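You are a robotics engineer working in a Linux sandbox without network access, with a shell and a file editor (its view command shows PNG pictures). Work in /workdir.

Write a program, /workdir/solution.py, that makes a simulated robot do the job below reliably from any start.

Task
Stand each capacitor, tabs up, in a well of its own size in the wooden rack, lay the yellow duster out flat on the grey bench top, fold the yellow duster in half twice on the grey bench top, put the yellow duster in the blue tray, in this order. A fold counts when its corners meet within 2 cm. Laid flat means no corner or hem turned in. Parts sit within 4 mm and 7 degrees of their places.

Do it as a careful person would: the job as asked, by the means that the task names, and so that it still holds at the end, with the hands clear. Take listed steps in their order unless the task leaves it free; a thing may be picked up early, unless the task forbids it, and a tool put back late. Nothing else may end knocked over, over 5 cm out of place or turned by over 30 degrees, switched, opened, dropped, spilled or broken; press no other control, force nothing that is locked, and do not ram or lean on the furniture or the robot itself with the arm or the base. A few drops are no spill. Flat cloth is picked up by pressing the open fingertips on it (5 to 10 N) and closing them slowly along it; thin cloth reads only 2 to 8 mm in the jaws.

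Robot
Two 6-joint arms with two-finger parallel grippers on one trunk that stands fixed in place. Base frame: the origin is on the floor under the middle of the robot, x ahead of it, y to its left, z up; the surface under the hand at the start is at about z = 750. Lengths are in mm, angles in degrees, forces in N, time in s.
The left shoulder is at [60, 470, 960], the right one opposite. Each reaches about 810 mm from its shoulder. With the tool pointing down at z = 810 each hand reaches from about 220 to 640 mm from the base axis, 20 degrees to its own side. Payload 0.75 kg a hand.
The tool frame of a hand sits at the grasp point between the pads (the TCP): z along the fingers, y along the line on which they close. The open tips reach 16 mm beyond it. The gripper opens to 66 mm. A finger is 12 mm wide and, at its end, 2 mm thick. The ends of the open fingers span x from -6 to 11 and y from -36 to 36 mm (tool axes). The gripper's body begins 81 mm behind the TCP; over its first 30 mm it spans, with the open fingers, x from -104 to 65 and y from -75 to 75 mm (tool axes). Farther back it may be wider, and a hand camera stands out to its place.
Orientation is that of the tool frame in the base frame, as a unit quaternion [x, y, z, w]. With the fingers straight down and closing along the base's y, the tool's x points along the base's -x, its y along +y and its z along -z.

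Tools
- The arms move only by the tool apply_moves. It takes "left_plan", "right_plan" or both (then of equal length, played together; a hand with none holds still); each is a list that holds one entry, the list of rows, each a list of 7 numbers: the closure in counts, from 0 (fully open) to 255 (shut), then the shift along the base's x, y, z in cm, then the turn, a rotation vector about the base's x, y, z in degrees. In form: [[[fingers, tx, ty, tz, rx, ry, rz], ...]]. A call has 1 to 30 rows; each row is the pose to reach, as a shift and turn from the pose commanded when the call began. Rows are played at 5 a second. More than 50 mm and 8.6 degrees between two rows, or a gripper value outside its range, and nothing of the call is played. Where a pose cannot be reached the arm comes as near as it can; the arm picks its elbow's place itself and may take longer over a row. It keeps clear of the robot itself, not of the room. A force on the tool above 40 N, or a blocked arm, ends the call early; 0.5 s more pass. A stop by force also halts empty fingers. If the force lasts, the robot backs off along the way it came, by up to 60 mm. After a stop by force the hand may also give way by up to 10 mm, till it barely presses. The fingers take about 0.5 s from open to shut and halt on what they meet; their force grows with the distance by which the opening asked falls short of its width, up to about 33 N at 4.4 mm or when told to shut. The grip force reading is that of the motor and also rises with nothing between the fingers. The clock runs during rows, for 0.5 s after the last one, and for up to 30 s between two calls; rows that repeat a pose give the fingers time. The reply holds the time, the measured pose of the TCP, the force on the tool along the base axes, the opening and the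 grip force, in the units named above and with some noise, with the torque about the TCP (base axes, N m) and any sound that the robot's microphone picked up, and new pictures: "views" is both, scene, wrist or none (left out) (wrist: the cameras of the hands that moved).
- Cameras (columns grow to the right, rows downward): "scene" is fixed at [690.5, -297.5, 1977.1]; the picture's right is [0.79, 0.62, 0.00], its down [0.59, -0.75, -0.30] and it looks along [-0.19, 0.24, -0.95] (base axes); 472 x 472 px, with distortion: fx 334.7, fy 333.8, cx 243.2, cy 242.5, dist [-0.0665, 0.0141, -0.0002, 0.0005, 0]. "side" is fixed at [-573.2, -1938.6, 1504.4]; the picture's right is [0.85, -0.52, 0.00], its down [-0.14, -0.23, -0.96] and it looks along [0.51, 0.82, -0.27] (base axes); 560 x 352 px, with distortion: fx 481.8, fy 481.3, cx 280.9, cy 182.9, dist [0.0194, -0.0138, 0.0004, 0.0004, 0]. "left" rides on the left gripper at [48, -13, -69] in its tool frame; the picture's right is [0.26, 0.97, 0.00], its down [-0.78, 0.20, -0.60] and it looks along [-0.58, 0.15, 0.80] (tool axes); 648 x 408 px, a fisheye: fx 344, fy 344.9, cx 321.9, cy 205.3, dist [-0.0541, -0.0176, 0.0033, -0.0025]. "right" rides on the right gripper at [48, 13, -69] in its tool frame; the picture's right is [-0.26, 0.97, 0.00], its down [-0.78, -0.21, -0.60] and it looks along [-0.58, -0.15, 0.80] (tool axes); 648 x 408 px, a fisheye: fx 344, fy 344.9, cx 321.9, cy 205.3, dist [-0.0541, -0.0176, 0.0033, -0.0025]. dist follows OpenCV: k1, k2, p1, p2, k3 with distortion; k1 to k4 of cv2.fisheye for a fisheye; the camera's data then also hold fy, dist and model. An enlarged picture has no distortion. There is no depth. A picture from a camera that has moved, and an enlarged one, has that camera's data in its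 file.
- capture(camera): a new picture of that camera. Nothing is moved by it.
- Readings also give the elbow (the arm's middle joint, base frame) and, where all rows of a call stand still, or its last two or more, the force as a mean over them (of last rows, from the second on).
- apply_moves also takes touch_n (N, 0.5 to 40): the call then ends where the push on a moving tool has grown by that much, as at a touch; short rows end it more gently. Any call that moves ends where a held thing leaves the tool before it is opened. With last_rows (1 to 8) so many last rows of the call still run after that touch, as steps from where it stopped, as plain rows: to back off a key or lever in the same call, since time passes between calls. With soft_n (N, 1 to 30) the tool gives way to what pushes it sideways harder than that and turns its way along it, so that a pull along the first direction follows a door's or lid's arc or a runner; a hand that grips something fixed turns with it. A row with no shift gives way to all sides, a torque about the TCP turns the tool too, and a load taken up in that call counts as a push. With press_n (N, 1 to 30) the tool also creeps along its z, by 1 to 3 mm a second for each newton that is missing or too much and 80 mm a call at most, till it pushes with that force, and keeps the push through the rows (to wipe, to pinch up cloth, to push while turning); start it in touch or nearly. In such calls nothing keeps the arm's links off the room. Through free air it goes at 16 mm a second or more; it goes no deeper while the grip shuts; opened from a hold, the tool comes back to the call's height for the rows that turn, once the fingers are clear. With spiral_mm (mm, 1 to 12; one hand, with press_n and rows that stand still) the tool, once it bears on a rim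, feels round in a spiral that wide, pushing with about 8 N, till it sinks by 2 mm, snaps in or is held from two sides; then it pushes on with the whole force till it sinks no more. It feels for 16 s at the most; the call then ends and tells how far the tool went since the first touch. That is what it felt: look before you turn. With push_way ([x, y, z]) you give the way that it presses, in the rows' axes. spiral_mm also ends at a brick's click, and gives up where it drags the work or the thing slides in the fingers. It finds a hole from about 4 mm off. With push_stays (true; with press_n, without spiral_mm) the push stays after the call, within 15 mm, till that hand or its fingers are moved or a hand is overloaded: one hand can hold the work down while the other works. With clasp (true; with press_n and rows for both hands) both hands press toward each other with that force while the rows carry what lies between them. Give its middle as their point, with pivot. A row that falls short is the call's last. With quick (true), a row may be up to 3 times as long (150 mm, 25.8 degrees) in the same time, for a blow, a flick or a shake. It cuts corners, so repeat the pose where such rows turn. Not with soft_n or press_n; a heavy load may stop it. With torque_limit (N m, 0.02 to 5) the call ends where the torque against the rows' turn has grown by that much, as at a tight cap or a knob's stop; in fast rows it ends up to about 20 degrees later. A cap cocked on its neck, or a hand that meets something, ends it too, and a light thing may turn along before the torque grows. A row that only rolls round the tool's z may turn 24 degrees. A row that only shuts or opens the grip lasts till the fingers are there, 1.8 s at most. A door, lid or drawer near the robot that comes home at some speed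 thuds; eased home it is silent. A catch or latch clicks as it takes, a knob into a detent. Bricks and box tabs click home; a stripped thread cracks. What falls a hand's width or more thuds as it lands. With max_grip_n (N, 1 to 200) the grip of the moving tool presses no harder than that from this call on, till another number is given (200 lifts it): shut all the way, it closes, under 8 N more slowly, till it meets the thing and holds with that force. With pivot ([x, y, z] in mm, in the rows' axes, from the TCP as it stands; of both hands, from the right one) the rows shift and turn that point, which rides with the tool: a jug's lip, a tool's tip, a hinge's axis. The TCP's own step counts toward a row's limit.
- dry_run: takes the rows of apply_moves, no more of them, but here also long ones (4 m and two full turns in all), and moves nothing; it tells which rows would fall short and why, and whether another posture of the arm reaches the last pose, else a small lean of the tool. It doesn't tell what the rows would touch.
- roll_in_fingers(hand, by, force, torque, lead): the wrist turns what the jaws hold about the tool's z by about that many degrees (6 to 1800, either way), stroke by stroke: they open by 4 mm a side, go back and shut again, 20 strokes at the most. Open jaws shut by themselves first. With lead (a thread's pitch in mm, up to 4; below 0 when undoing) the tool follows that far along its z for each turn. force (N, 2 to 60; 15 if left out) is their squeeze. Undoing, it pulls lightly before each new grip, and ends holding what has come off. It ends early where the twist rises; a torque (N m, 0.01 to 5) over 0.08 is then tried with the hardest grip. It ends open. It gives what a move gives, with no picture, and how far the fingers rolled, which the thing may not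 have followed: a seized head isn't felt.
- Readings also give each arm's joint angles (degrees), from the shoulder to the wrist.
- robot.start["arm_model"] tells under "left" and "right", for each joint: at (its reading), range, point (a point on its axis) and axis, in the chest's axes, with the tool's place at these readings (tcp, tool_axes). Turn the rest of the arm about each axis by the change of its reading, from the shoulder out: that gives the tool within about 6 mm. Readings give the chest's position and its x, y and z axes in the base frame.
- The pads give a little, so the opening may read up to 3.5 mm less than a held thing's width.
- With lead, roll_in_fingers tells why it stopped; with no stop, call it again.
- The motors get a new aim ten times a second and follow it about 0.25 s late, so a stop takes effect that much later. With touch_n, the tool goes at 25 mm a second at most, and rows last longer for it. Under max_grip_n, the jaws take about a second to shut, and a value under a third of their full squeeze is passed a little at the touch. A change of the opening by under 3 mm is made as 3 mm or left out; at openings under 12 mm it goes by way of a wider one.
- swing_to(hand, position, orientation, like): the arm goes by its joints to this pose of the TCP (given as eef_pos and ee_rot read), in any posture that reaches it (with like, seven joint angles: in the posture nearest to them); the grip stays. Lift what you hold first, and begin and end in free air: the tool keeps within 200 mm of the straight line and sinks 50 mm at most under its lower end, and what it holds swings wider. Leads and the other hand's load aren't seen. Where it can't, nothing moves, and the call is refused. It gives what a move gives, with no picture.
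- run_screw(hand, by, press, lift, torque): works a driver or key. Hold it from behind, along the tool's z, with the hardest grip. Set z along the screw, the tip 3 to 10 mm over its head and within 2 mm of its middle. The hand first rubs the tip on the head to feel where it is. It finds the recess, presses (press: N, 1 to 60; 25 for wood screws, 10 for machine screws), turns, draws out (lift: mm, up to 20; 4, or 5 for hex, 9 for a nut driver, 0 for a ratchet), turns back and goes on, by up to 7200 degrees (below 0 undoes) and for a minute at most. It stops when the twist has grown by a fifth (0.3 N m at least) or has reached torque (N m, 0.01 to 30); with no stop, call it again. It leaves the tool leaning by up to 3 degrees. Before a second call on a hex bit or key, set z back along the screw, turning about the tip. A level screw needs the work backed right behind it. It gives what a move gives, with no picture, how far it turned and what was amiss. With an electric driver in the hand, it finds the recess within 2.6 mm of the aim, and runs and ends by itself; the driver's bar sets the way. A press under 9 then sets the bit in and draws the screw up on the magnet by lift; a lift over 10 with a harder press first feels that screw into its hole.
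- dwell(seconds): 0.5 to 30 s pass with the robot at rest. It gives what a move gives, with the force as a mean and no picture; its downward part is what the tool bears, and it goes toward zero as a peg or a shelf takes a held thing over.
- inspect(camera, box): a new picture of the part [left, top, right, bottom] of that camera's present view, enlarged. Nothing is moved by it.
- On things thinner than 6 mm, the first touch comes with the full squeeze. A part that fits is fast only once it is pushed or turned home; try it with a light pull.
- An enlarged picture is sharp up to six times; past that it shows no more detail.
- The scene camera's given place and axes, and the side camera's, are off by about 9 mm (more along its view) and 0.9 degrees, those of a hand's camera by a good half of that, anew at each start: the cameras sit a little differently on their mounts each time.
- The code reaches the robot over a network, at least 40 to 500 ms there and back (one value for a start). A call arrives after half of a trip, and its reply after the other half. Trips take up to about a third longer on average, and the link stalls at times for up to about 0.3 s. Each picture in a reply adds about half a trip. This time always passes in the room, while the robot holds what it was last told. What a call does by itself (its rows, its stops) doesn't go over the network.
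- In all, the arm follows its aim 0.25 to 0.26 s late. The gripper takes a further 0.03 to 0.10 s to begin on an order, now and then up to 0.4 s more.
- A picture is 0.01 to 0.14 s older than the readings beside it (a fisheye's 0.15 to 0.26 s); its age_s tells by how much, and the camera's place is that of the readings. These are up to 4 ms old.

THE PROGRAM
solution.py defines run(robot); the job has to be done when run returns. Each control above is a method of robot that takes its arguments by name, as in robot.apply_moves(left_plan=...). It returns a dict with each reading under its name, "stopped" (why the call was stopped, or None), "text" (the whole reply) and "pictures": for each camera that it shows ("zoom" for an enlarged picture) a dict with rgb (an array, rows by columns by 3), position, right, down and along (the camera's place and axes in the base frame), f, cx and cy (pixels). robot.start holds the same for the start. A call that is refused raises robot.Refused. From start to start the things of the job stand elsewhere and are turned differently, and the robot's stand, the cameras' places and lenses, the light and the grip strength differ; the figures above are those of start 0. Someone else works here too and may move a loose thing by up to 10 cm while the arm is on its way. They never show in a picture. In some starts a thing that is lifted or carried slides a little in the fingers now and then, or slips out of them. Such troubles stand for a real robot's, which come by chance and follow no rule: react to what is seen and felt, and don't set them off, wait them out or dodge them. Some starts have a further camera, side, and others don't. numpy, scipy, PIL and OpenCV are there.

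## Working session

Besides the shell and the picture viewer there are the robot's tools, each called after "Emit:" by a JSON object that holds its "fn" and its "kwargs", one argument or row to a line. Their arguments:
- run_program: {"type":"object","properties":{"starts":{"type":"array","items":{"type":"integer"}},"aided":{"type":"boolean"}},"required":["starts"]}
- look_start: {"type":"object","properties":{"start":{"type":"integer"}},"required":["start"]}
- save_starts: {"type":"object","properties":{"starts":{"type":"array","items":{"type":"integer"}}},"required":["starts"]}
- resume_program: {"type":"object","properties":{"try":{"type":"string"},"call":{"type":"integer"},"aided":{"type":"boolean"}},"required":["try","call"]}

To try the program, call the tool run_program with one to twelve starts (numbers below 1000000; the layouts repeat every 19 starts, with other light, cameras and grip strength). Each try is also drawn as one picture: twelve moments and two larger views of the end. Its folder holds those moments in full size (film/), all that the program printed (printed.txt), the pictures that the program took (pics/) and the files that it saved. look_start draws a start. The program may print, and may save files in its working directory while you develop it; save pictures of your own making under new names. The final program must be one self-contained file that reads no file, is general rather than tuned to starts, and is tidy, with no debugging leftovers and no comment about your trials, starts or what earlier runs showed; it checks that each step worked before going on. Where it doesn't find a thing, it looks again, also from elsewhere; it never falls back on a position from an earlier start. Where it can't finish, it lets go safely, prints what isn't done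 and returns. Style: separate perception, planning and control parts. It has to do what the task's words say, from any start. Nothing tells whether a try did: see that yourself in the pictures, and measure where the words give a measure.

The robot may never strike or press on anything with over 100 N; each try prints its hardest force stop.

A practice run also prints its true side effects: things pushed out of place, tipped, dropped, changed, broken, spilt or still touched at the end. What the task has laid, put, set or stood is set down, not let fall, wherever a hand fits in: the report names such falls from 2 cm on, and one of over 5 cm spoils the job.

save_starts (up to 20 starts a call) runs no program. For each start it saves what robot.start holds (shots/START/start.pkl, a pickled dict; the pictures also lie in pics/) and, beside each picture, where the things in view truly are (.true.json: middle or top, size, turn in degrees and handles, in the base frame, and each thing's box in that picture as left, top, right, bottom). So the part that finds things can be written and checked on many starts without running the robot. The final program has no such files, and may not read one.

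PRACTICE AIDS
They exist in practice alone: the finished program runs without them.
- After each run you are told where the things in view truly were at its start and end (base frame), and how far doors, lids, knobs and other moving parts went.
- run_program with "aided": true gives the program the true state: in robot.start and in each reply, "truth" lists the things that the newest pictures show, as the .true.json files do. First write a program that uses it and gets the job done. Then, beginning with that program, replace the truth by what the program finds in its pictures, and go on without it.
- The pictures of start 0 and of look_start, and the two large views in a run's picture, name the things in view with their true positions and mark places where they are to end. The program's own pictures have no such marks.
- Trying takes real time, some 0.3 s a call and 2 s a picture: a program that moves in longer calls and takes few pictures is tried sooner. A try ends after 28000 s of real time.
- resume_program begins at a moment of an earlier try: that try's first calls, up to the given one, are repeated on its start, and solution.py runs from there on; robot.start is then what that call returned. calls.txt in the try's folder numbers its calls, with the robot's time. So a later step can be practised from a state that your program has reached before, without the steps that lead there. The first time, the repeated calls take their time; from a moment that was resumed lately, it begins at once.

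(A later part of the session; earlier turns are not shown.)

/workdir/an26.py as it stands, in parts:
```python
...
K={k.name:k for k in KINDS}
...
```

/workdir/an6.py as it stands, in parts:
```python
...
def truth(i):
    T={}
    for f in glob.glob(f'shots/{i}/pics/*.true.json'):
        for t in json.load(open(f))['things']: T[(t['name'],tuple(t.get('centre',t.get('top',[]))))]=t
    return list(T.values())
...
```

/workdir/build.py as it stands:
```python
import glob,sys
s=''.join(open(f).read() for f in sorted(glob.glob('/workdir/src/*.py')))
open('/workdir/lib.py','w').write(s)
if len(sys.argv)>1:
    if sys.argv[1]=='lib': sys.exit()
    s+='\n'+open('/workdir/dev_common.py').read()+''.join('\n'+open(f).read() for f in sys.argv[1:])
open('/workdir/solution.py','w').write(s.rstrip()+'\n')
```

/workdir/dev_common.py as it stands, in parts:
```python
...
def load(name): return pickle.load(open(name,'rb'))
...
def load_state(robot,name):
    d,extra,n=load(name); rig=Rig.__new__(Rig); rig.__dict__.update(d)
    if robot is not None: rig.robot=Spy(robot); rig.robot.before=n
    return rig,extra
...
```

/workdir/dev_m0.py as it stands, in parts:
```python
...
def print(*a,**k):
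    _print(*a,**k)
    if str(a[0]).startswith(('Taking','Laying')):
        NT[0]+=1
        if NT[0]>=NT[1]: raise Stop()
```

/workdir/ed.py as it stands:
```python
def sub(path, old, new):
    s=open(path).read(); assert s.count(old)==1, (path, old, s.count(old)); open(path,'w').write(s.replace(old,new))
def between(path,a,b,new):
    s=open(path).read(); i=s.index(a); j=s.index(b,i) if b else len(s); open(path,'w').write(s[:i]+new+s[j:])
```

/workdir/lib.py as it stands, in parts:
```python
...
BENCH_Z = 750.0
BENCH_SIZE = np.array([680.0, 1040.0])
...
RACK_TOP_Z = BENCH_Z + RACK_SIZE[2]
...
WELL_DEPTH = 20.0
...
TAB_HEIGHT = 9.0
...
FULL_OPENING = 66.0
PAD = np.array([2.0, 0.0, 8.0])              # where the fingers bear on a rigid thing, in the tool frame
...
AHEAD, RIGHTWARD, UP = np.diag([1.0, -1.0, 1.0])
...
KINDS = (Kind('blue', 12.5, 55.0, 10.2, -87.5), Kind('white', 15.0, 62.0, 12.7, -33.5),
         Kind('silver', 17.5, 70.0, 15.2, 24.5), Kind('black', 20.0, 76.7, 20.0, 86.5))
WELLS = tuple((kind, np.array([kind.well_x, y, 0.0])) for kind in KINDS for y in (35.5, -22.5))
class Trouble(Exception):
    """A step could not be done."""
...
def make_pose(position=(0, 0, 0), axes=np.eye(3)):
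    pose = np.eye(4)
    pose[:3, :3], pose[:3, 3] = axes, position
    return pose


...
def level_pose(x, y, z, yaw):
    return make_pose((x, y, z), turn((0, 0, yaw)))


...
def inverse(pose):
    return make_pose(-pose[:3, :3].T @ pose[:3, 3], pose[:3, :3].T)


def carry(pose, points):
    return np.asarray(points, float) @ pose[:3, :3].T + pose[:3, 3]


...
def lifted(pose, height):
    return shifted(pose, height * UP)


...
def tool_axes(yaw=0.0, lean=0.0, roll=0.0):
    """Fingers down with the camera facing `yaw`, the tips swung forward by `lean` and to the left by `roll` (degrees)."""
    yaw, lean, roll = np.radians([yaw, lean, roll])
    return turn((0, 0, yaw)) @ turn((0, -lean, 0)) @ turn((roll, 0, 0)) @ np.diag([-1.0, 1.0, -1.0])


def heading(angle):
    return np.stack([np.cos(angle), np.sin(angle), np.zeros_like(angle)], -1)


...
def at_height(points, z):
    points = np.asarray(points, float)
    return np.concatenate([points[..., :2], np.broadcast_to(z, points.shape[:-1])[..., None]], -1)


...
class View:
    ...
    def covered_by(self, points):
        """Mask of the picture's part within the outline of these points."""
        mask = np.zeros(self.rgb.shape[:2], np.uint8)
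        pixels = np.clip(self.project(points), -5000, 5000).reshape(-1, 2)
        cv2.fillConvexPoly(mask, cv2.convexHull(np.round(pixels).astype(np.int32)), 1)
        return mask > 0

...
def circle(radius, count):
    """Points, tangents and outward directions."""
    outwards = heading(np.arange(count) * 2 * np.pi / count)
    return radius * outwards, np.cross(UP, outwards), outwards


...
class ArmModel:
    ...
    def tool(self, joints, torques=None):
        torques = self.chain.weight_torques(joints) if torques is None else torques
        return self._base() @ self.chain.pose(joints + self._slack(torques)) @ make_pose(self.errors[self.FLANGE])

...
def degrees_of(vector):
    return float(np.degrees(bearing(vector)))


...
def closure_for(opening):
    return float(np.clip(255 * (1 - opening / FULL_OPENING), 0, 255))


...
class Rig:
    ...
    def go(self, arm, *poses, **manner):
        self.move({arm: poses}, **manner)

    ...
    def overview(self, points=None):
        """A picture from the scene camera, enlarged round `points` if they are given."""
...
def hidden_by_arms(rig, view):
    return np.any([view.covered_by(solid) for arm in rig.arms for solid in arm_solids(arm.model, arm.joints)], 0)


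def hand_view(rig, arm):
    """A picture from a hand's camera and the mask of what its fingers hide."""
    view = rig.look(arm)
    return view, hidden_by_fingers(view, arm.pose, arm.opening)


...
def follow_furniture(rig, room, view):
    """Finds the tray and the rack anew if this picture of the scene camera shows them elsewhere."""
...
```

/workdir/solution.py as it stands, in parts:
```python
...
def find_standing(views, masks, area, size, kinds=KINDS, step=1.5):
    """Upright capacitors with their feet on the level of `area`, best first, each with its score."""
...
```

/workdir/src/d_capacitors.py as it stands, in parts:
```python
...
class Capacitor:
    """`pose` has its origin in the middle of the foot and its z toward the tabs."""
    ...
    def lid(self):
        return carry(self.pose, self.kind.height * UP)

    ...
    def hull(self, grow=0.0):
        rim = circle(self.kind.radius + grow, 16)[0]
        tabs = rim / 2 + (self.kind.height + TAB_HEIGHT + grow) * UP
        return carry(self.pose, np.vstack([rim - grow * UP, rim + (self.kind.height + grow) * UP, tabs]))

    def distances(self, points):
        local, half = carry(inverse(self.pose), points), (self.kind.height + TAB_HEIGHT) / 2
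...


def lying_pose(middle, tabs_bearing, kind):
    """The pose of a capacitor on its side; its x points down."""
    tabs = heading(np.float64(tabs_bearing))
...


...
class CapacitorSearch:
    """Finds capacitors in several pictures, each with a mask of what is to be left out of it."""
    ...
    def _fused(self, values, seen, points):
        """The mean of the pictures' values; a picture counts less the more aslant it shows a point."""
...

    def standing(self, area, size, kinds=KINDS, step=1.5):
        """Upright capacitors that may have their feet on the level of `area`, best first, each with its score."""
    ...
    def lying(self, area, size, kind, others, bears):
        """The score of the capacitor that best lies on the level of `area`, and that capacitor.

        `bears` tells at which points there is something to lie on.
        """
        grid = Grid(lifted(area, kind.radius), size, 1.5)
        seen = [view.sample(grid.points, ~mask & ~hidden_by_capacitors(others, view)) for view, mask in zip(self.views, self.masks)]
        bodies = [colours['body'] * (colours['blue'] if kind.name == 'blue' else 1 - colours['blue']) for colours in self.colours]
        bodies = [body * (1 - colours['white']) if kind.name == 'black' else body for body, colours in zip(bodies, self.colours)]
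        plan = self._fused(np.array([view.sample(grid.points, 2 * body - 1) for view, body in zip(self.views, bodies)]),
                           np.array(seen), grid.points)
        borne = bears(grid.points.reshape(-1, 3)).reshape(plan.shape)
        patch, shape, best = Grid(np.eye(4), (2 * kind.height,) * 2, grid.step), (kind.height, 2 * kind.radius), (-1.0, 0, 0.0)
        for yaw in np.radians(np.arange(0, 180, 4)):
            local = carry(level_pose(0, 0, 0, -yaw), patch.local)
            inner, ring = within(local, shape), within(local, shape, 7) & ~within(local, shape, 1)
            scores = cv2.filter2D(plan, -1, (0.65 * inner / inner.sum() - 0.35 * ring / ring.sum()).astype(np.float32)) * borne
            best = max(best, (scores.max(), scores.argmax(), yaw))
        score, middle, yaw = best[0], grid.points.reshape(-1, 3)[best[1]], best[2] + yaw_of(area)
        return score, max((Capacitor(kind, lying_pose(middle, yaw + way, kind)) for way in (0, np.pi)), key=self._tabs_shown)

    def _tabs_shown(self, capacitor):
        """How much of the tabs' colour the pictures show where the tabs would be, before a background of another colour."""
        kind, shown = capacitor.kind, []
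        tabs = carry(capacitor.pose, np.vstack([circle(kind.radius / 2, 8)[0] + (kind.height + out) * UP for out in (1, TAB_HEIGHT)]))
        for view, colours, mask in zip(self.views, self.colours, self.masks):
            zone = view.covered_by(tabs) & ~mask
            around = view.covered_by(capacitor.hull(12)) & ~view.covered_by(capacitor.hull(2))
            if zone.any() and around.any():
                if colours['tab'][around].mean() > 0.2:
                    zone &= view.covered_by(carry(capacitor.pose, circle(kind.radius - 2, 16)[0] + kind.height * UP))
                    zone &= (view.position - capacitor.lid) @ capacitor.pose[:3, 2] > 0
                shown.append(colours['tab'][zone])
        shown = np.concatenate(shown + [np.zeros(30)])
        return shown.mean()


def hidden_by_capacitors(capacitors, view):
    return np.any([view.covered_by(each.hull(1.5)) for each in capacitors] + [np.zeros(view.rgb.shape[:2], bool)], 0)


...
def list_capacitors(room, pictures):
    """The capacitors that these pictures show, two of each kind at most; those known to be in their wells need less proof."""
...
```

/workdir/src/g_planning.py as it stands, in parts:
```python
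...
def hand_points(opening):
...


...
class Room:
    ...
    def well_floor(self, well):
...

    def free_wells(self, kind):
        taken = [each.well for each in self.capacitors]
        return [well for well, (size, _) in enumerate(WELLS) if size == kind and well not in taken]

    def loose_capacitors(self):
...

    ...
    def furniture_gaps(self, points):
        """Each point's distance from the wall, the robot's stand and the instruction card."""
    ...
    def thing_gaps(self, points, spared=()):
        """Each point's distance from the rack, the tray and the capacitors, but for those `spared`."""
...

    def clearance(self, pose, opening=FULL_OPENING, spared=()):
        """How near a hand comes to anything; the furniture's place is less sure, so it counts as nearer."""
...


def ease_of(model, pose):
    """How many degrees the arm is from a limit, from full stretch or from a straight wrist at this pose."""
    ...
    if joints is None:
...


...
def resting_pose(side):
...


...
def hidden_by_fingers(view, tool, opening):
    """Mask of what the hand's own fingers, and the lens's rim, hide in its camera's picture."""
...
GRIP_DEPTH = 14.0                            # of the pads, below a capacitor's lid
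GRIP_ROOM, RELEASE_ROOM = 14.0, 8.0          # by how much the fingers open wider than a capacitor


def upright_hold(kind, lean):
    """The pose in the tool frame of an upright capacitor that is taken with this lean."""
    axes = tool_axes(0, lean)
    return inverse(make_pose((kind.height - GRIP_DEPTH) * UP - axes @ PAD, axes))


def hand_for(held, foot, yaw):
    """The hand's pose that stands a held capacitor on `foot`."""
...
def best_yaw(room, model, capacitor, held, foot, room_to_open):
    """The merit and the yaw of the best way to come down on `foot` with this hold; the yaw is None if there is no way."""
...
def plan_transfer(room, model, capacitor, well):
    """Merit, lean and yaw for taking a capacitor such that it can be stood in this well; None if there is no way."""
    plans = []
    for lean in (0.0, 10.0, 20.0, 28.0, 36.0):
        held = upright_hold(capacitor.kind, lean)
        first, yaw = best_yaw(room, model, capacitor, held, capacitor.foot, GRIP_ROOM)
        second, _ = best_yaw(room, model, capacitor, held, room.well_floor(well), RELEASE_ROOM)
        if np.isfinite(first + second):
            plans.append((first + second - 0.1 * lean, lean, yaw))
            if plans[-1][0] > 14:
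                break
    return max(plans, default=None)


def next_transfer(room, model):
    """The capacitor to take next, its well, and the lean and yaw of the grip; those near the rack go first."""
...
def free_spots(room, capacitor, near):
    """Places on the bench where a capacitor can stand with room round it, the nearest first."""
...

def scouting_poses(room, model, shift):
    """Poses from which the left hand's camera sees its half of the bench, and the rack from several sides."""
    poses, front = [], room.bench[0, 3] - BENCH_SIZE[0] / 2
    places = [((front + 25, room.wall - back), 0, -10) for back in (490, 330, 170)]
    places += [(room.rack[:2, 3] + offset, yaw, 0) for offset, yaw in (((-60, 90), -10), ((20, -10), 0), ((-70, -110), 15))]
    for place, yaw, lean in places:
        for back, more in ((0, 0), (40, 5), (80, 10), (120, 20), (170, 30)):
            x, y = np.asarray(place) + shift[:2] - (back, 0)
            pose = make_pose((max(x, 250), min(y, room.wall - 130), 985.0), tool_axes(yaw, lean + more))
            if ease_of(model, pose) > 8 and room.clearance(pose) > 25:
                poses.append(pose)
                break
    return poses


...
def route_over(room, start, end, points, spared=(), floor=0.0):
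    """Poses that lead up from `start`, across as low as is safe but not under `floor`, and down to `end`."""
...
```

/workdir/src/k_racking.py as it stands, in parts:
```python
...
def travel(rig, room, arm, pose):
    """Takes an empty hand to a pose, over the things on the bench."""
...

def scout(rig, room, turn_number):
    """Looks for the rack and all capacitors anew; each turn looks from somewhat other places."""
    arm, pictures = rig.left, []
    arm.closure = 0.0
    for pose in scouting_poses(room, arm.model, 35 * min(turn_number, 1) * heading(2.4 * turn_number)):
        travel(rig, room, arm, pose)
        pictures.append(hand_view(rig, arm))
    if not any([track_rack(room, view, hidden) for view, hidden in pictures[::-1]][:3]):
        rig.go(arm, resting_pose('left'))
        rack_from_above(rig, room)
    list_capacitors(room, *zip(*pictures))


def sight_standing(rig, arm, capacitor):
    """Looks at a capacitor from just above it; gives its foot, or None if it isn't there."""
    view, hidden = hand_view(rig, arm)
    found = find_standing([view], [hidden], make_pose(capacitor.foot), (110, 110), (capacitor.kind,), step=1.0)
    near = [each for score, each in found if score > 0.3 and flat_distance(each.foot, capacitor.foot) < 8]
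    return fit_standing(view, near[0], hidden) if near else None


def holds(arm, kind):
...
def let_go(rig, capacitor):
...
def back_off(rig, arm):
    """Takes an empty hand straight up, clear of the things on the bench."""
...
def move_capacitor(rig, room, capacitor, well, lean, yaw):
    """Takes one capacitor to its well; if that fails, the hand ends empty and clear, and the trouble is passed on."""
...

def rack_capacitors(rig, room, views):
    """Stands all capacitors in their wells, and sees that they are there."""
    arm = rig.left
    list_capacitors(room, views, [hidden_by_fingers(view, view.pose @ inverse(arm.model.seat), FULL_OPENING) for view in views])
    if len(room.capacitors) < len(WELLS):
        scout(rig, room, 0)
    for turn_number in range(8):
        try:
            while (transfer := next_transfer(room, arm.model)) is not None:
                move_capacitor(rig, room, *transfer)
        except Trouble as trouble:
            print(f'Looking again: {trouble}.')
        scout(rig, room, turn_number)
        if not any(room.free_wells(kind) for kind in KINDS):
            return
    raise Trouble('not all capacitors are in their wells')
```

```bash
cd /workdir && cat > e1.py <<'E'
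from ed import *
p='src/d_capacitors.py'
between(p,"        bodies = [colours['body'] * (colours['blue']","        plan = self._fused(","""        bodies = [{'blue': colours['body'] * colours['blue'], 'white': np.maximum(colours['white'], colours['lid'] / 2)}.get(
            kind.name, colours['body'] * (1 - colours['blue']) * (1 - colours['white'] * (0.3 if kind.name == 'silver' else 1)))
            for colours in self.colours]
""")
between(p,'    def _tabs_shown(','def hidden_by_capacitors(','''    def _tabs_shown(self, capacitor):
        """How much of the tabs' colour the pictures show where the tabs would be; wood behind them looks much the same."""
        rim = circle(capacitor.kind.radius / 2, 8)[0] + capacitor.kind.height * UP
        tabs = carry(capacitor.pose, np.vstack([rim + UP, rim + TAB_HEIGHT * UP]))
        return np.concatenate([colours['tab'][view.covered_by(tabs) & ~mask]
                               for view, colours, mask in zip(self.views, self.colours, self.masks)] + [np.zeros(30)]).mean()


''')
p='src/g_planning.py'
sub(p,'''        taken = [each.well for each in self.capacitors]
        return [well for well, (size, _) in enumerate(WELLS) if size == kind and well not in taken]
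''','''        """The wells of this size that no capacitor fills or covers."""
        return [well for well, (size, _) in enumerate(WELLS) if size == kind and all(
            each.distances(self.well_floor(well)[None] + (WELL_DEPTH + 15) * UP)[0] > kind.radius + 2 for each in self.capacitors)]

    def all_seated(self):
        return sum(each.well is not None for each in self.capacitors) == len(WELLS)
''')
sub(p,'''def upright_hold(kind, lean):
    """The pose in the tool frame of an upright capacitor that is taken with this lean."""
    axes = tool_axes(0, lean)
    return inverse(make_pose((kind.height - GRIP_DEPTH) * UP - axes @ PAD, axes))
''','''def upright_hold(kind, lean, depth=GRIP_DEPTH):
    """The pose in the tool frame of an upright capacitor that is taken with this lean."""
    axes = tool_axes(0, lean)
    return inverse(make_pose((kind.height - depth) * UP - axes @ PAD, axes))
''')
sub(p,"    for lean in (0.0, 10.0, 20.0, 28.0, 36.0):\n","    for lean in UPRIGHT_LEANS:\n")
sub(p,"plans.append((first + second - 0.1 * lean, lean, yaw))","plans.append((first + second - 0.1 * abs(lean), lean, yaw))")
sub(p,"# by how much the fingers open wider than a capacitor\n","""# by how much the fingers open wider than a capacitor
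UPRIGHT_LEANS = (0.0, 10.0, 20.0, 28.0, 36.0, -12.0, -24.0)
RIGHTING_LEANS = (52.0, -46.0, 60.0, -53.0)  # with which a hand that took a capacitor off its side stands it up
""")
sub(p,'''def scouting_poses(''','''def swing_route(room, model, start, end, spared=()):
    """Poses that lead up from `start`, by evenly turning joints to above `end`, and down to it; None if there is no such way."""
    for height in (910.0, 950.0, 990.0):
        tops = [lifted(pose, max(0.0, height - pose[2, 3])) for pose in (start, end)]
        if min(ease_of(model, pose) for pose in tops) > 3:
            route = [model.tool(joints) for joints in np.linspace(*map(model.joints_for, tops), 14)]
            if all(pose[2, 3] > 900 and room.clearance(pose, 50.0, spared) > 1 for pose in route):
                return route + [end]
    return None


def can_come_down(room, model, capacitor, pose):
    opening = 2 * capacitor.kind.radius + GRIP_ROOM
    return (min(ease_of(model, lifted(pose, height)) for height in (0, 140)) > 4
            and min(room.clearance(lifted(pose, height), opening, (capacitor,)) for height in (0, 20, 45, 80)) > 1.5)


def lying_grips(room, model, capacitor, leans, depth):
    """The holds and the hand's poses with which a lying capacitor can be taken, this share of its height from the lid."""
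    for lean in leans:
        held = upright_hold(capacitor.kind, lean, depth * capacitor.kind.height)
        grip = capacitor.pose @ level_pose(0, 0, 0, np.pi * (lean < 0)) @ inverse(held)
        if can_come_down(room, model, capacitor, grip):
            yield held, grip


def upright_grips(room, model, capacitor):
    for lean in UPRIGHT_LEANS + (44.0, -36.0):
        held = upright_hold(capacitor.kind, lean)
        _, yaw = best_yaw(room, model, capacitor, held, capacitor.foot, GRIP_ROOM)
        if yaw is not None:
            yield held, hand_for(held, capacitor.foot, yaw)


def ways_to_shift(room, model, capacitor):
    """The hand's poses at the grip and at the release that stand a capacitor on a free spot, or else lay it there.

    Which end bears the tabs is sure only on the bench, so one that lies on the rack is laid on the bench first.
    """
    kind, spots = capacitor.kind, free_spots(room, capacitor, np.array([340.0, room.wall - 240]))[:40:4]
    if capacitor.upright or capacitor.foot[2] < RACK_TOP_Z:
        grips = upright_grips(room, model, capacitor) if capacitor.upright else lying_grips(room, model, capacitor, RIGHTING_LEANS, 0.35)
        for (held, grip), foot in itertools.product(grips, spots):
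            _, yaw = best_yaw(room, model, capacitor, held, foot, RELEASE_ROOM)
            if yaw is not None:
                yield grip, hand_for(held, foot - 3 * UP, yaw)
    grips = () if capacitor.upright else lying_grips(room, model, capacitor, (90, -90, 72, -72, 108, -108, 56, -50, 128, -126), 0.5)
    for (_, grip), spot, tabs in itertools.product(grips, spots, np.radians([180, -135, 135, -90, 90, 0])):
        laid = Capacitor(kind, lying_pose(spot + kind.radius * UP, tabs, kind))
        then, release = replace(room, capacitors=[each for each in room.capacitors if each is not capacitor]), laid.pose @ inverse(capacitor.pose) @ grip
        if (then.thing_gaps(laid.hull()).min() > 15 and can_come_down(then, model, laid, release)
                and any(lying_grips(then, model, laid, RIGHTING_LEANS, 0.35))):
            yield grip, release


def next_shift(room, model):
    """A capacitor that cannot go to its well as it is, the hand's pose at the grip, and its route from there; or None."""
    for capacitor in sorted(room.loose_capacitors(), key=lambda each: (each.upright, -each.foot[2])):
        for grip, release in ways_to_shift(room, model, capacitor):
            route = swing_route(room, model, grip, release, (capacitor,))
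            if route is not None and swing_route(room, model, resting_pose('left'), grip) is not None:
                return capacitor, grip, route
    return None


def scouting_poses(''')
p='src/k_racking.py'
between(p,'def scout(rig','def sight_standing(','''def scene_tiles(rig, room):
    """Enlarged pictures of the bench's left half from the scene camera, with their masks."""
    front = room.bench[0, 3] - BENCH_SIZE[0] / 2
    views = [rig.overview(circle(185, 16)[0] + (front + ahead, room.wall - back, BENCH_Z + 40))
             for ahead, back in itertools.product((110, 350), (150, 390))]
    return [(view, hidden_by_arms(rig, view)) for view in views]


def scout(rig, room, turn_number):
    """Looks for the rack and all capacitors anew; each turn looks from somewhat other places."""
    arm, pictures = rig.left, []
    arm.closure = 0.0
    for pose in scouting_poses(room, arm.model, 35 * min(turn_number, 1) * heading(2.4 * turn_number)):
        travel(rig, room, arm, pose)
        pictures.append(hand_view(rig, arm))
    travel(rig, room, arm, resting_pose('left'))
    follow_furniture(rig, room, rig.overview())
    room.capacitors = list_capacitors(room, pictures + scene_tiles(rig, room))


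''')
sub(p,"find_standing([view], [hidden], make_pose(capacitor.foot), (110, 110), (capacitor.kind,), step=1.0)","CapacitorSearch([(view, hidden)]).standing(make_pose(capacitor.foot), (110, 110), (capacitor.kind,), step=1.0)")
between(p,'def rack_capacitors(',None,'''def shift_capacitor(rig, room, capacitor, grip, route):
    """Takes a capacitor that has fallen over, or stands awkwardly, to a free spot on the bench."""
    arm = rig.left

    def swing(pose):
        rig.go(arm, *(swing_route(room, arm.model, arm.pose, pose) or route_over(room, arm.pose, pose, hand_points(arm.opening))), spin=50)

    arm.closure = closure_for(2 * capacitor.kind.radius + GRIP_ROOM)
    swing(resting_pose('left'))
    swing(lifted(grip, 50))
    try:
        rig.go(arm, grip, speed=60, free=False)
        rig.grip({arm: 0.0}, rows=4)
        if not holds(arm, capacitor.kind):
            raise Trouble(f'the fingers missed the {capacitor.kind.name} capacitor')
        rig.go(arm, *route[:-1], lifted(route[-1], 15), speed=120, spin=45, free=False)
        rig.go(arm, route[-1], speed=25, free=False)
        let_go(rig, capacitor)
    finally:
        back_off(rig, arm)
        swing(resting_pose('left'))


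def rack_capacitors(rig, room, views):
    """Stands all capacitors in their wells, and sees that they are there."""
    arm = rig.left
    pictures = [(view, hidden_by_fingers(view, view.pose @ inverse(arm.model.seat), FULL_OPENING)) for view in views]
    room.capacitors = list_capacitors(room, pictures + scene_tiles(rig, room))
    for turn_number in range(14):
        try:
            if len(room.capacitors) == len(WELLS) or turn_number % 2:     # one that isn't seen might be knocked over
                while (transfer := next_transfer(room, arm.model)) is not None:
                    move_capacitor(rig, room, *transfer)
                if (shift := next_shift(room, arm.model)) is not None:
                    shift_capacitor(rig, room, *shift)
        except Trouble as trouble:
            print(f'Looking again: {trouble}.')
        scout(rig, room, turn_number)
        if room.all_seated():
            return
    raise Trouble('not all capacitors are in their wells')
''')
E
python3 e1.py; python3 build.py lib; python3 an72.py 2>&1 | grep LY | cut -c1-200
cat > an73.py <<'E'
from off import *
import time
rig,E=load_state(None,'runs/012_start13/racked.pkl'); L,R=rig.arms; m=L.model
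rooms=load('rooms.pkl'); K={k.name:k for k in KINDS}
def caps(s):
    tr=truth(s); tr=tr.values() if isinstance(tr,dict) else tr
    return [Capacitor(K[t['name'].split()[0]],make_pose((*t['centre'][:2],750.))) for t in tr if 'capacitor' in t['name'] and 'rack' not in t['name']]
def solve(room):
    log=[]
    for turn in range(6):
        while (t:=next_transfer(room,m)) is not None:
            c,w,lean,yaw=t; c.well=w; c.pose=make_pose(room.well_floor(w)); log.append(f'{lean:.0f}/{yaw:.0f}')
        if room.all_seated(): return True,log
        sh=next_shift(room,m)
        if sh is None: return False,log
        c,g,route=sh; c.pose=route[-1]@inverse(g)@c.pose
        if c.upright: c.pose=make_pose(at_height(c.foot,750.)); log.append('STAND')
        else: log.append('LAY')
    return False,log
if __name__=='__main__':
  if 'a' in sys.argv:
    for s in range(19):
        room=copy.deepcopy(rooms[s]); room.capacitors=caps(s); t0=time.time(); ok,log=solve(room); print(s,len(room.capacitors),ok,*log,round(time.time()-t0),flush=True)
  else:
    rng=np.random.default_rng(int(sys.argv[1]))
    for i in range(40):
        s=rng.integers(19); room=copy.deepcopy(rooms[s]); w0=rng.integers(8)
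        room.capacitors=[Capacitor(k,make_pose(room.well_floor(w)),w) for w,(k,_) in enumerate(WELLS) if w!=w0]; k=WELLS[w0][0]
        while True:
            p=np.array([rng.uniform(room.bench[0,3]-325,560),rng.uniform(180,620),750+k.radius]); c=Capacitor(k,lying_pose(p,rng.uniform(-3.14,3.14),k))
            if room.thing_gaps(c.hull()).min()>1 and room.furniture_gaps(c.hull()).min()>0: break
        room.capacitors.append(c); d=f"{s} {k.name} {p[:2].round()} {degrees_of(c.pose[:3,2]):.0f} gap {room.thing_gaps(c.hull(),(c,)).min():.0f}"; t0=time.time(); ok,log=solve(room); print(ok,d,*log,round(time.time()-t0),flush=True)
E
(python3 an73.py a > /tmp/a.txt 2>&1 &) ; timeout 500 python3 an73.py 1; cat /tmp/a.txt
```

```text
     LY blue 0.92 err [-0.5 -0.1  2.2] yaw -128 true -36.0 tabs 0.239/0.000 
     LY white 0.78 err [-1.   3.1 -1.1] yaw 168 true -103.0 tabs 0.171/0.000 
     LY silver 0.50 err [ 0.5 -1.3 -0.1] yaw 60 true 150.0 tabs 0.290/0.000 10.1 
     LY white 0.81 err [-1.  -2.   1.9] yaw 176 true -96.0 tabs 0.086/0.000 
     LY black 0.63 err [-1.  -1.7 -5.6] yaw 140 true -129.0 tabs 0.026/0.000 
     LY silver 0.58 err [-0.5  1.8  6.9] yaw 22 true -65.0 tabs 0.584/0.187 9.8 
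     LY blue 0.87 err [-0.5 -0.  -0.2] yaw -140 true -48.0 tabs 0.126/0.000 
     LY white 0.58 err [-1.   2.2 -7.4] yaw -128 true -39.0 tabs 0.081/0.000 
     LY white 0.57 err [-1.  -0.4 -4.5] yaw -125 true -37.0 tabs 0.788/0.528 8.3 
     LY blue 0.86 err [-0.5  1.4  1.3] yaw 136 true 46.0 tabs 0.235/0.000 
     LY white 0.82 err [-1.  -1.5 -0.1] yaw -100 true -9.0 tabs 0.329/0.000 
     LY black 0.67 err [ 0.   1.5  0.8] yaw 148 true -122.0 tabs 0.304/0.000 11.7 
True 8 silver [ 329.  366.] 118 gap 138 STAND 0/-10 0
True 4 white [ 432.  192.] 91 gap 135 STAND 0/-10 0
True 15 silver [ 369.  527.] -71 gap 70 STAND 0/-10 0
True 2 white [ 270.  357.] -107 gap 169 LAY STAND 0/-10 0
True 9 white [ 489.  303.] -5 gap 21 LAY STAND 0/-10 0
True 2 black [ 318.  251.] 169 gap 145 LAY STAND 0/-10 0
True 8 silver [ 264.  454.] 100 gap 208 LAY STAND 0/-10 0
True 6 silver [ 536.  197.] 10 gap 48 LAY STAND 0/-10 0
True 16 white [ 246.  462.] 127 gap 158 LAY STAND 0/-10 0
True 4 silver [ 349.  550.] 3 gap 155 STAND 0/-10 0
True 12 silver [ 470.  526.] -111 gap 18 LAY STAND 0/-10 0
True 10 black [ 289.  216.] 128 gap 161 LAY STAND 0/-10 0
True 12 black [ 277.  464.] 79 gap 151 LAY STAND 0/-10 0
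True 7 black [ 355.  275.] 50 gap 85 STAND 0/-10 0
True 16 black [ 233.  476.] 151 gap 157 LAY STAND 0/-10 0
True 18 black [ 482.  273.] 119 gap 26 LAY STAND 0/-10 0
True 5 blue [ 510.  252.] -45 gap 26 LAY STAND 10/-10 1
True 14 white [ 472.  259.] -37 gap 11 LAY STAND 0/-10 0
True 9 blue [ 350.  365.] -142 gap 130 STAND 0/-10 0
True 6 silver [ 383.  499.] 55 gap 101 LAY STAND 0/-10 0
True 3 white [ 372.  419.] -109 gap 92 STAND 0/-10 0
True 14 black [ 344.  293.] -154 gap 90 STAND 0/-10 0
True 17 white [ 481.  487.] -134 gap 31 STAND 0/-10 0
True 2 white [ 366.  473.] -16 gap 34 LAY STAND 0/-10 0
True 4 silver [ 403.  342.] -140 gap 52 STAND 0/-10 0
True 0 blue [ 356.  318.] -67 gap 93 STAND 0/-10 0
True 17 silver [ 551.  521.] 105 gap 31 LAY STAND 0/-10 0
True 13 black [ 445.  584.] 68 gap 113 LAY STAND 28/30 1
True 6 silver [ 297.  395.] -103 gap 178 STAND 0/-10 0
True 5 blue [ 419.  525.] -74 gap 147 STAND 0/-10 0
True 17 black [ 401.  246.] 167 gap 66 STAND 10/-10 0
True 9 white [ 359.  553.] -135 gap 181 STAND 0/-10 0
True 18 silver [ 288.  353.] -96 gap 160 STAND 0/-10 0
True 1 black [ 388.  594.] -108 gap 135 STAND 0/-10 0
True 0 black [ 384.  348.] 1 gap 36 LAY STAND 0/-10 0
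True 0 blue [ 416.  608.] -77 gap 125 STAND 0/-10 0
True 9 silver [ 401.  272.] 146 gap 119 STAND 0/-10 0
True 7 blue [ 362.  620.] -86 gap 206 STAND 10/-10 0
True 4 black [ 448.  535.] 47 gap 67 LAY STAND 0/-10 0
True 8 white [ 480.  192.] -19 gap 20 LAY STAND 0/-10 0
0 8 True 0/-10 0/-10 0/0 0/0 0/-20 0/-10 0/0 -24/-90 1
1 8 True 0/-10 0/-10 0/-20 0/-20 0/0 0/-10 0/0 -12/-50 1
2 8 True 0/0 0/-20 0/50 0/-20 0/-20 0/0 -24/-90 -24/-80 5
3 8 True 0/-10 0/0 0/0 0/-20 0/-10 0/0 0/-20 -24/-80 1
4 8 True 10/-10 0/0 0/0 0/-10 0/-10 0/0 0/0 0/-20 0
5 8 True 20/-10 10/0 0/-10 36/40 0/0 10/-20 28/0 36/50 3
6 8 True 0/0 0/-10 0/0 0/-10 -12/-40 0/-20 0/0 0/0 1
7 8 True 0/0 0/0 0/-20 0/-10 0/10 10/-10 0/-20 0/0 1
```

```bash
cd /workdir && sleep 20; cat /tmp/a.txt | tail -12; python3 - <<'E'
from ed import *
sub('src/d_capacitors.py',"np.maximum(colours['white'], colours['lid'] / 2)","np.maximum(colours['white'], 0.8 * colours['lid'])")
E
python3 build.py lib; python3 an72.py 2>&1 | grep LY | cut -c1-200
cat > an74.py <<'E'
from an73 import *
rng=np.random.default_rng(5)
for i in range(45):
    s=rng.integers(19); room=copy.deepcopy(rooms[s]); mode=i%3
    ws=rng.permutation(8); n=rng.integers(0,8) if mode==0 else 7; k=WELLS[ws[-1]][0]
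    room.capacitors=[Capacitor(WELLS[w][0],make_pose(room.well_floor(w)),int(w)) for w in ws[:n]]
    for j in range(3000):
        if mode==0: p=carry(room.rack,(rng.uniform(-95,95),rng.uniform(-50,50),k.radius))
        else: p=np.array([rng.uniform(room.bench[0,3]-325,640),rng.uniform(150,640),750+k.radius])
        c=Capacitor(k,lying_pose(p,rng.uniform(-3.14,3.14),k)); g=room.thing_gaps(c.hull()).min(); f=room.furniture_gaps(c.hull()).min()
        if g>-.1 and f>0 and (mode==0 or (g<4 if mode==1 else f<6 and p[1]>560)): break
    else: continue
    room.capacitors.append(c); d=f"{mode} {s} n{n} {k.name} {p[:2].round()} {degrees_of(c.pose[:3,2]):.0f} gap {g:.0f} {f:.0f}"; t0=time.time(); ok,log=solve(room); print(c.well is not None,d,*log,round(time.time()-t0),flush=True)
E
timeout 400 python3 an74.py | sort -k2,2 -k1,1
```

```text
7 8 True 0/0 0/0 0/-20 0/-10 0/10 10/-10 0/-20 0/0 1
8 8 True 0/-10 0/-20 10/0 0/0 0/-20 0/-20 0/0 36/50 2
9 8 True 0/-10 20/-10 10/0 0/-10 0/0 10/-20 0/0 -24/-90 4
10 8 True 0/-10 0/-10 0/0 0/-20 0/0 0/-20 0/10 -24/-90 3
11 8 True 0/0 0/-10 0/-20 0/-10 0/0 0/10 0/-20 0/-20 0
12 8 True 0/-10 0/0 0/0 0/-20 0/0 0/-20 0/0 -24/-90 2
13 8 True 0/-10 28/-30 20/20 0/0 10/0 0/-20 10/-20 0/10 3
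14 8 True 0/-10 0/-20 0/0 10/10 0/-20 0/-20 0/0 10/30 0
15 8 True 0/-10 0/0 0/-20 0/-20 0/-10 0/0 -24/-90 -24/-90 5
16 8 True 0/0 0/-10 0/0 0/-10 0/0 0/-20 0/10 -24/-90 2
17 8 True 0/-10 0/0 0/-20 10/0 0/-20 20/30 0/-10 0/10 1
18 8 True 0/0 0/-10 0/10 0/40 0/-10 0/10 0/-20 0/-20 0
     LY blue 0.92 err [-0.5 -0.1  2.2] yaw -128 true -36.0 tabs 0.239/0.000 
     LY white 0.77 err [-1.   2.7 -2.6] yaw 168 true -103.0 tabs 0.146/0.000 
     LY silver 0.50 err [ 0.5 -2.1 -1.4] yaw 60 true 150.0 tabs 0.303/0.000 10.5 
     LY white 0.80 err [-1.  -2.1  0.4] yaw 176 true -96.0 tabs 0.086/0.000 
     LY black 0.63 err [-1.  -1.7 -5.6] yaw 140 true -129.0 tabs 0.026/0.000 
     LY silver 0.58 err [-0.5  1.8  6.9] yaw 22 true -65.0 tabs 0.584/0.187 12.3 
     LY blue 0.87 err [-0.5 -0.  -0.2] yaw -140 true -48.0 tabs 0.126/0.000 
     LY white 0.58 err [-1.   2.2 -7.4] yaw -128 true -39.0 tabs 0.081/0.000 
     LY white 0.55 err [-1.  -0.4 -4.5] yaw -125 true -37.0 tabs 0.788/0.528 9.7 
     LY blue 0.86 err [-0.5  1.4  1.3] yaw 136 true 46.0 tabs 0.235/0.000 
     LY white 0.81 err [-1.  -1.5 -0.1] yaw -100 true -9.0 tabs 0.329/0.000 
     LY black 0.67 err [ 0.   1.5  0.8] yaw 148 true -122.0 tabs 0.304/0.000 11.0 
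False 0 1 n4 silver [ 501.  376.] -147 gap 0 199 0
False 0 1 n5 black [ 568.  320.] 156 gap 0 129 0
False 0 12 n7 black [ 529.  270.] 157 gap 0 128 0
False 0 17 n2 blue [ 579.  396.] 175 gap 0 77 0
False 0 18 n5 silver [ 601.  514.] 20 gap 0 61 0
False 0 3 n6 black [ 536.  303.] 19 gap 0 122 0
False 0 4 n6 white [ 583.  357.] 68 gap 0 137 0
True 0 10 n4 silver [ 509.  359.] 60 gap 0 157 LAY STAND 0/-10 0
True 0 11 n7 white [ 522.  521.] -2 gap 0 113 LAY STAND 0/-10 0
True 0 13 n3 white [ 620.  402.] 86 gap 0 110 LAY STAND 10/-10 0
True 0 14 n2 white [ 559.  345.] -171 gap 0 144 LAY STAND 0/-10 0
True 0 14 n6 black [ 565.  239.] -46 gap 0 138 LAY STAND 0/-10 0
True 0 17 n0 black [ 601.  260.] -86 gap 0 68 LAY STAND 10/-10 0
True 0 5 n1 blue [ 617.  350.] 142 gap 0 94 LAY STAND 10/-10 1
True 0 9 n0 white [ 665.  311.] -152 gap 0 72 LAY STAND 0/-10 0
False 1 1 n7 blue [ 611.  264.] -65 gap 2 89 0
False 1 1 n7 silver [ 625.  305.] -35 gap 2 67 0
False 1 11 n7 silver [ 429.  467.] -104 gap 2 145 0
False 1 13 n7 white [ 508.  419.] 122 gap 4 186 0
False 1 14 n7 black [ 630.  362.] -57 gap 0 69 0
False 1 14 n7 silver [ 637.  188.] 174 gap 3 60 0
False 1 16 n7 silver [ 417.  441.] 96 gap 4 165 0
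False 1 2 n7 white [ 498.  290.] -22 gap 3 115 0
False 1 7 n7 silver [ 625.  260.] 44 gap 2 51 0
True 1 15 n7 silver [ 504.  562.] 135 gap 1 51 LAY STAND 0/-10 0
True 1 15 n7 white [ 473.  560.] 79 gap 2 49 LAY STAND 0/-10 0
True 1 4 n7 silver [ 494.  311.] -128 gap 3 197 STAND 0/-10 0
True 1 6 n7 blue [ 457.  262.] -154 gap 2 217 STAND 0/-10 0
True 1 8 n7 white [ 480.  192.] -125 gap 4 158 STAND 0/-10 0
True 1 9 n7 silver [ 555.  203.] -122 gap 4 160 STAND 10/-10 0
False 2 10 n7 black [ 431.  623.] 4 gap 91 4 0
False 2 10 n7 black [ 620.  622.] -174 gap 91 4 0
False 2 11 n7 silver [ 459.  602.] 66 gap 24 4 0
False 2 12 n7 white [ 411.  616.] -139 gap 133 2 0
False 2 12 n7 white [ 545.  606.] 83 gap 97 4 0
False 2 17 n7 white [ 610.  628.] -9 gap 158 2 0
False 2 2 n7 silver [ 271.  624.] -174 gap 163 5 0
False 2 4 n7 blue [ 587.  616.] -136 gap 13 6 0
False 2 5 n7 black [ 500.  623.] -176 gap 192 5 0
False 2 9 n7 black [ 463.  608.] 142 gap 143 2 0
True 2 2 n7 white [ 300.  615.] -91 gap 141 3 STAND 0/-10 0
True 2 5 n7 black [ 496.  601.] 95 gap 156 1 LAY STAND 28/30 5
True 2 5 n7 white [ 443.  615.] -66 gap 191 1 STAND 20/30 1
True 2 6 n7 silver [ 389.  610.] -103 gap 136 2 STAND 0/-10 0
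True 2 9 n7 black [ 575.  608.] -140 gap 110 2 STAND 10/-10 0
```

```bash
cd /workdir && grep -il "scoop" dev_*.py an*.py; for r in 067 068 069 070 071 074 075 076 077 078 079 080 081 082 083 084 085 086 087 088 089 090 091 092; do echo "== $r"; grep -h -i "PINCH \|TEST\|HALVED\|hang2\|END\|missed\|pinch_up.*R\[2[89]\|pinch_up.*R\[3[01]" runs/${r}_start13/log.txt 2>/dev/null | cut -c1-210 | head -9; done
```

```text
== 067
TEST 1 row 12 stagger 3.9 lateral 10 12 depth 10 op 60 F 9 lean 22
TEST 2 row 18 stagger -1.5 lateral 18 -6 depth 1 op 50 F 7 lean 22
TEST 3 row 6 stagger -4.8 lateral 18 -7 depth 10 op 66 F 9 lean 22
TEST 4 row 15 stagger -2.2 lateral 20 -2 depth 2 op 50 F 5 lean 8
== 068
   # hang2 x [-3, -1, 10, -5] y [-3, 11, 11, -11] z [-130, -128, -127, -110] spread 32 3.0 3.5 top 
== 069
   # hang2 x [95, 114, 40, -5] y [-109, -4, 4, -1] z [-153, -147, -140, -110] spread 153 1.9 1.1 top 
== 070
== 071
   # hang2 x [76, 85, -12, -10] y [-64, 13, 10, -9] z [-155, -153, -117, -129] spread 121 3.5 2.2 top 
== 074
   # hang2 x [6, 13, -16, -2] y [19, 18, 41, -20] z [-135, -124, -110, -129] spread 65 3.8 4.9 top 
== 075
   # hang2 x [12, 11, -15, -3] y [8, 8, 31, -27] z [-136, -126, -116, -128] spread 60 5.4 6.5 top 
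== 076
   # hang2 x [-13, -7, -3, 7] y [5, 2, 23, -20] z [-131, -128, -114, -130] spread 47 3.5 7.3 top 
== 077
== 078
   # hang2 x [-10, -9, -19, -11] y [-7, 12, 13, -15] z [-133, -125, -117, -129] spread 31 5.4 4.6 top 
== 079
== 080
  pinch_up call 404 t 721.5 L[283, 142, 764] 1.9 R[280, -440, 1005] 39.7
  lies_halved call 557 t 1040.8 True
  lies_halved call 562 t 1051.1 True
  lies_halved call 567 t 1061.4 True
  pinch_up call 576 t 1084.3 L[473, 27, 765] 2.2 R[293, 23, 767] 2.2
Laying the duster out anew: the fingers have missed the lower layer.
  pinch_up call 592 t 1123.9 L[258, 500, 1026] 65.9 R[319, -82, 765] 4.1
   # END x [281, 373, 321, 345] y [304, 327, 23, 48] z [751, 761, 754, 762] spread 308 0.0 65.9 top 
== 081
TEST row 12 depth 15 op 48.0 F 9 lean 20.0 | top longer [3, -11] lat [10, 11] | read 3.8 2.7 2.7 | gather [8, 10, 30, 26] lift [0, 2, 26, 25]
TEST row 5 depth 15 op 48.0 F 13 lean 20.0 | top longer [24, 18] lat [44, -27] | read 6.8 4.1 4.1 | gather [9, 11, 7, 40] lift [2, 1, 5, 45]
TEST row 19 depth 15 op 48.0 F 9 lean 4.0 | top longer [23, 20] lat [68, -23] | read 4.6 2.4 2.4 | gather [17, 19, 37, 15] lift [1, 3, 43, 5]
== 082
TEST row 12 depth 15 op 60.0 F 12 lean 20.0 | top longer [3, -11] lat [10, 11] | read 7.0 2.4 2.4 | gather [9, 13, 64, 29] lift [1, 2, 15, 30]
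TEST row 5 depth 24 op 48.0 F 9 lean 20.0 | top longer [25, 25] lat [57, -39] | read 7.8 1.9 1.9 | gather [6, 6, 4, 23] lift [1, 0, 1, 31]
TEST row 19 depth 15 op 36.0 F 9 lean 20.0 | top longer [27, 23] lat [67, -36] | read 3.2 3.0 3.0 | gather [1, 16, 19, 26] lift [1, 1, 38, 28]
== 083
== 084
== 085
  pinch_up call 442 t 739.6 L[466, 20, 766] 3.8 R[298, 22, 766] 2.4
TEST [] 11 48.0 9 19.0 read 3.8 2.4 gather [[-1, 24], [11, -3], [-11, -32], [-1, 42]]
   # hang2 x [48, 88, -9, -16] y [-50, 16, -12, -19] z [-155, -155, -124, -106] spread 120 3.8 2.4 top 
== 086
  pinch_up call 438 t 736.9 L[476, 17, 777] 6.5 R[297, 23, 770] 48.3
  pinch_up call 451 t 750.6 L[479, 15, 807] 6.5 R[317, 24, 765] 3.5
TEST [12, 35] 11 48.0 9 19.0 read 6.5 3.5 gather [[-11, 19], [-6, -14], [-14, -20], [-14, 26]]
   # hang2 x [-5, -14, -11, -6] y [-19, 21, 22, -23] z [-131, -119, -114, -109] spread 46 6.5 3.5 top 
== 087
  pinch_up call 438 t 736.1 L[477, 18, 776] 5.9 R[297, 23, 770] 48.3
TEST [12, 35, 60] 11 48.0 9 19.0 read 5.9 10.3 gather [[-7, 15], [0, -11], [-5, -14], [-8, 19]]
   # hang2 x [84, 93, -5, -10] y [-58, 16, 14, -5] z [-153, -153, -118, -116] spread 120 5.9 3.0 top 
== 088
HALVED [[283, -129, 752], [280, -119, 761], [285, 165, 754], [296, 176, 753]] R at [293, 17, 752] centres 23.4
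PINCH P 10.0 L[466, 19, 777] 3.8 R[297, 16, 766] 2.2 gather [[7, 14], [1, 29], [16, -2], [0, -21]]
   # hang2 x [72, 70, -4, -22] y [-90, -3, 15, -13] z [-154, -154, -133, -108] spread 131 3.8 2.4 top 
== 089
TEST B 10 2 8 48.0 read [6.8, 2.7] L[461, 18, 780] 3.5 R[302, 18, 788] 2.7 gather [7, 34, -15, -38] ratio 0.31 lifted [6, 33, -15, -37]
== 090
TEST B 10 2 2 48.0 read [4.6, 2.2] L[465, 17, 782] 1.9 R[298, 17, 784] 2.4 gather [6, 27, -4, -18] ratio 0.22 lifted [6, 35, -5, -21]
== 091
  pinch_up call 436 t 736.1 L[476, 17, 781] 6.8 R[300, 20, 769] 48.3
TEST S 12 2 8 48.0 read [2.7] L[481, 9, 856] 6.8 R[329, 18, 788] 2.7 gather [23, 36, -7, -18] ratio 0.56 lifted [35, 45, -22, -33]
== 092
  pinch_up call 436 t 735.5 L[475, 17, 775] 5.7 R[300, 19, 769] 48.3
TEST S 12 2 2 48.0 read [6.2] L[477, 7, 850] 5.9 R[320, 16, 791] 3.2 gather [16, 31, -15, -30] ratio 0.51 lifted [27, 40, -30, -44]
```

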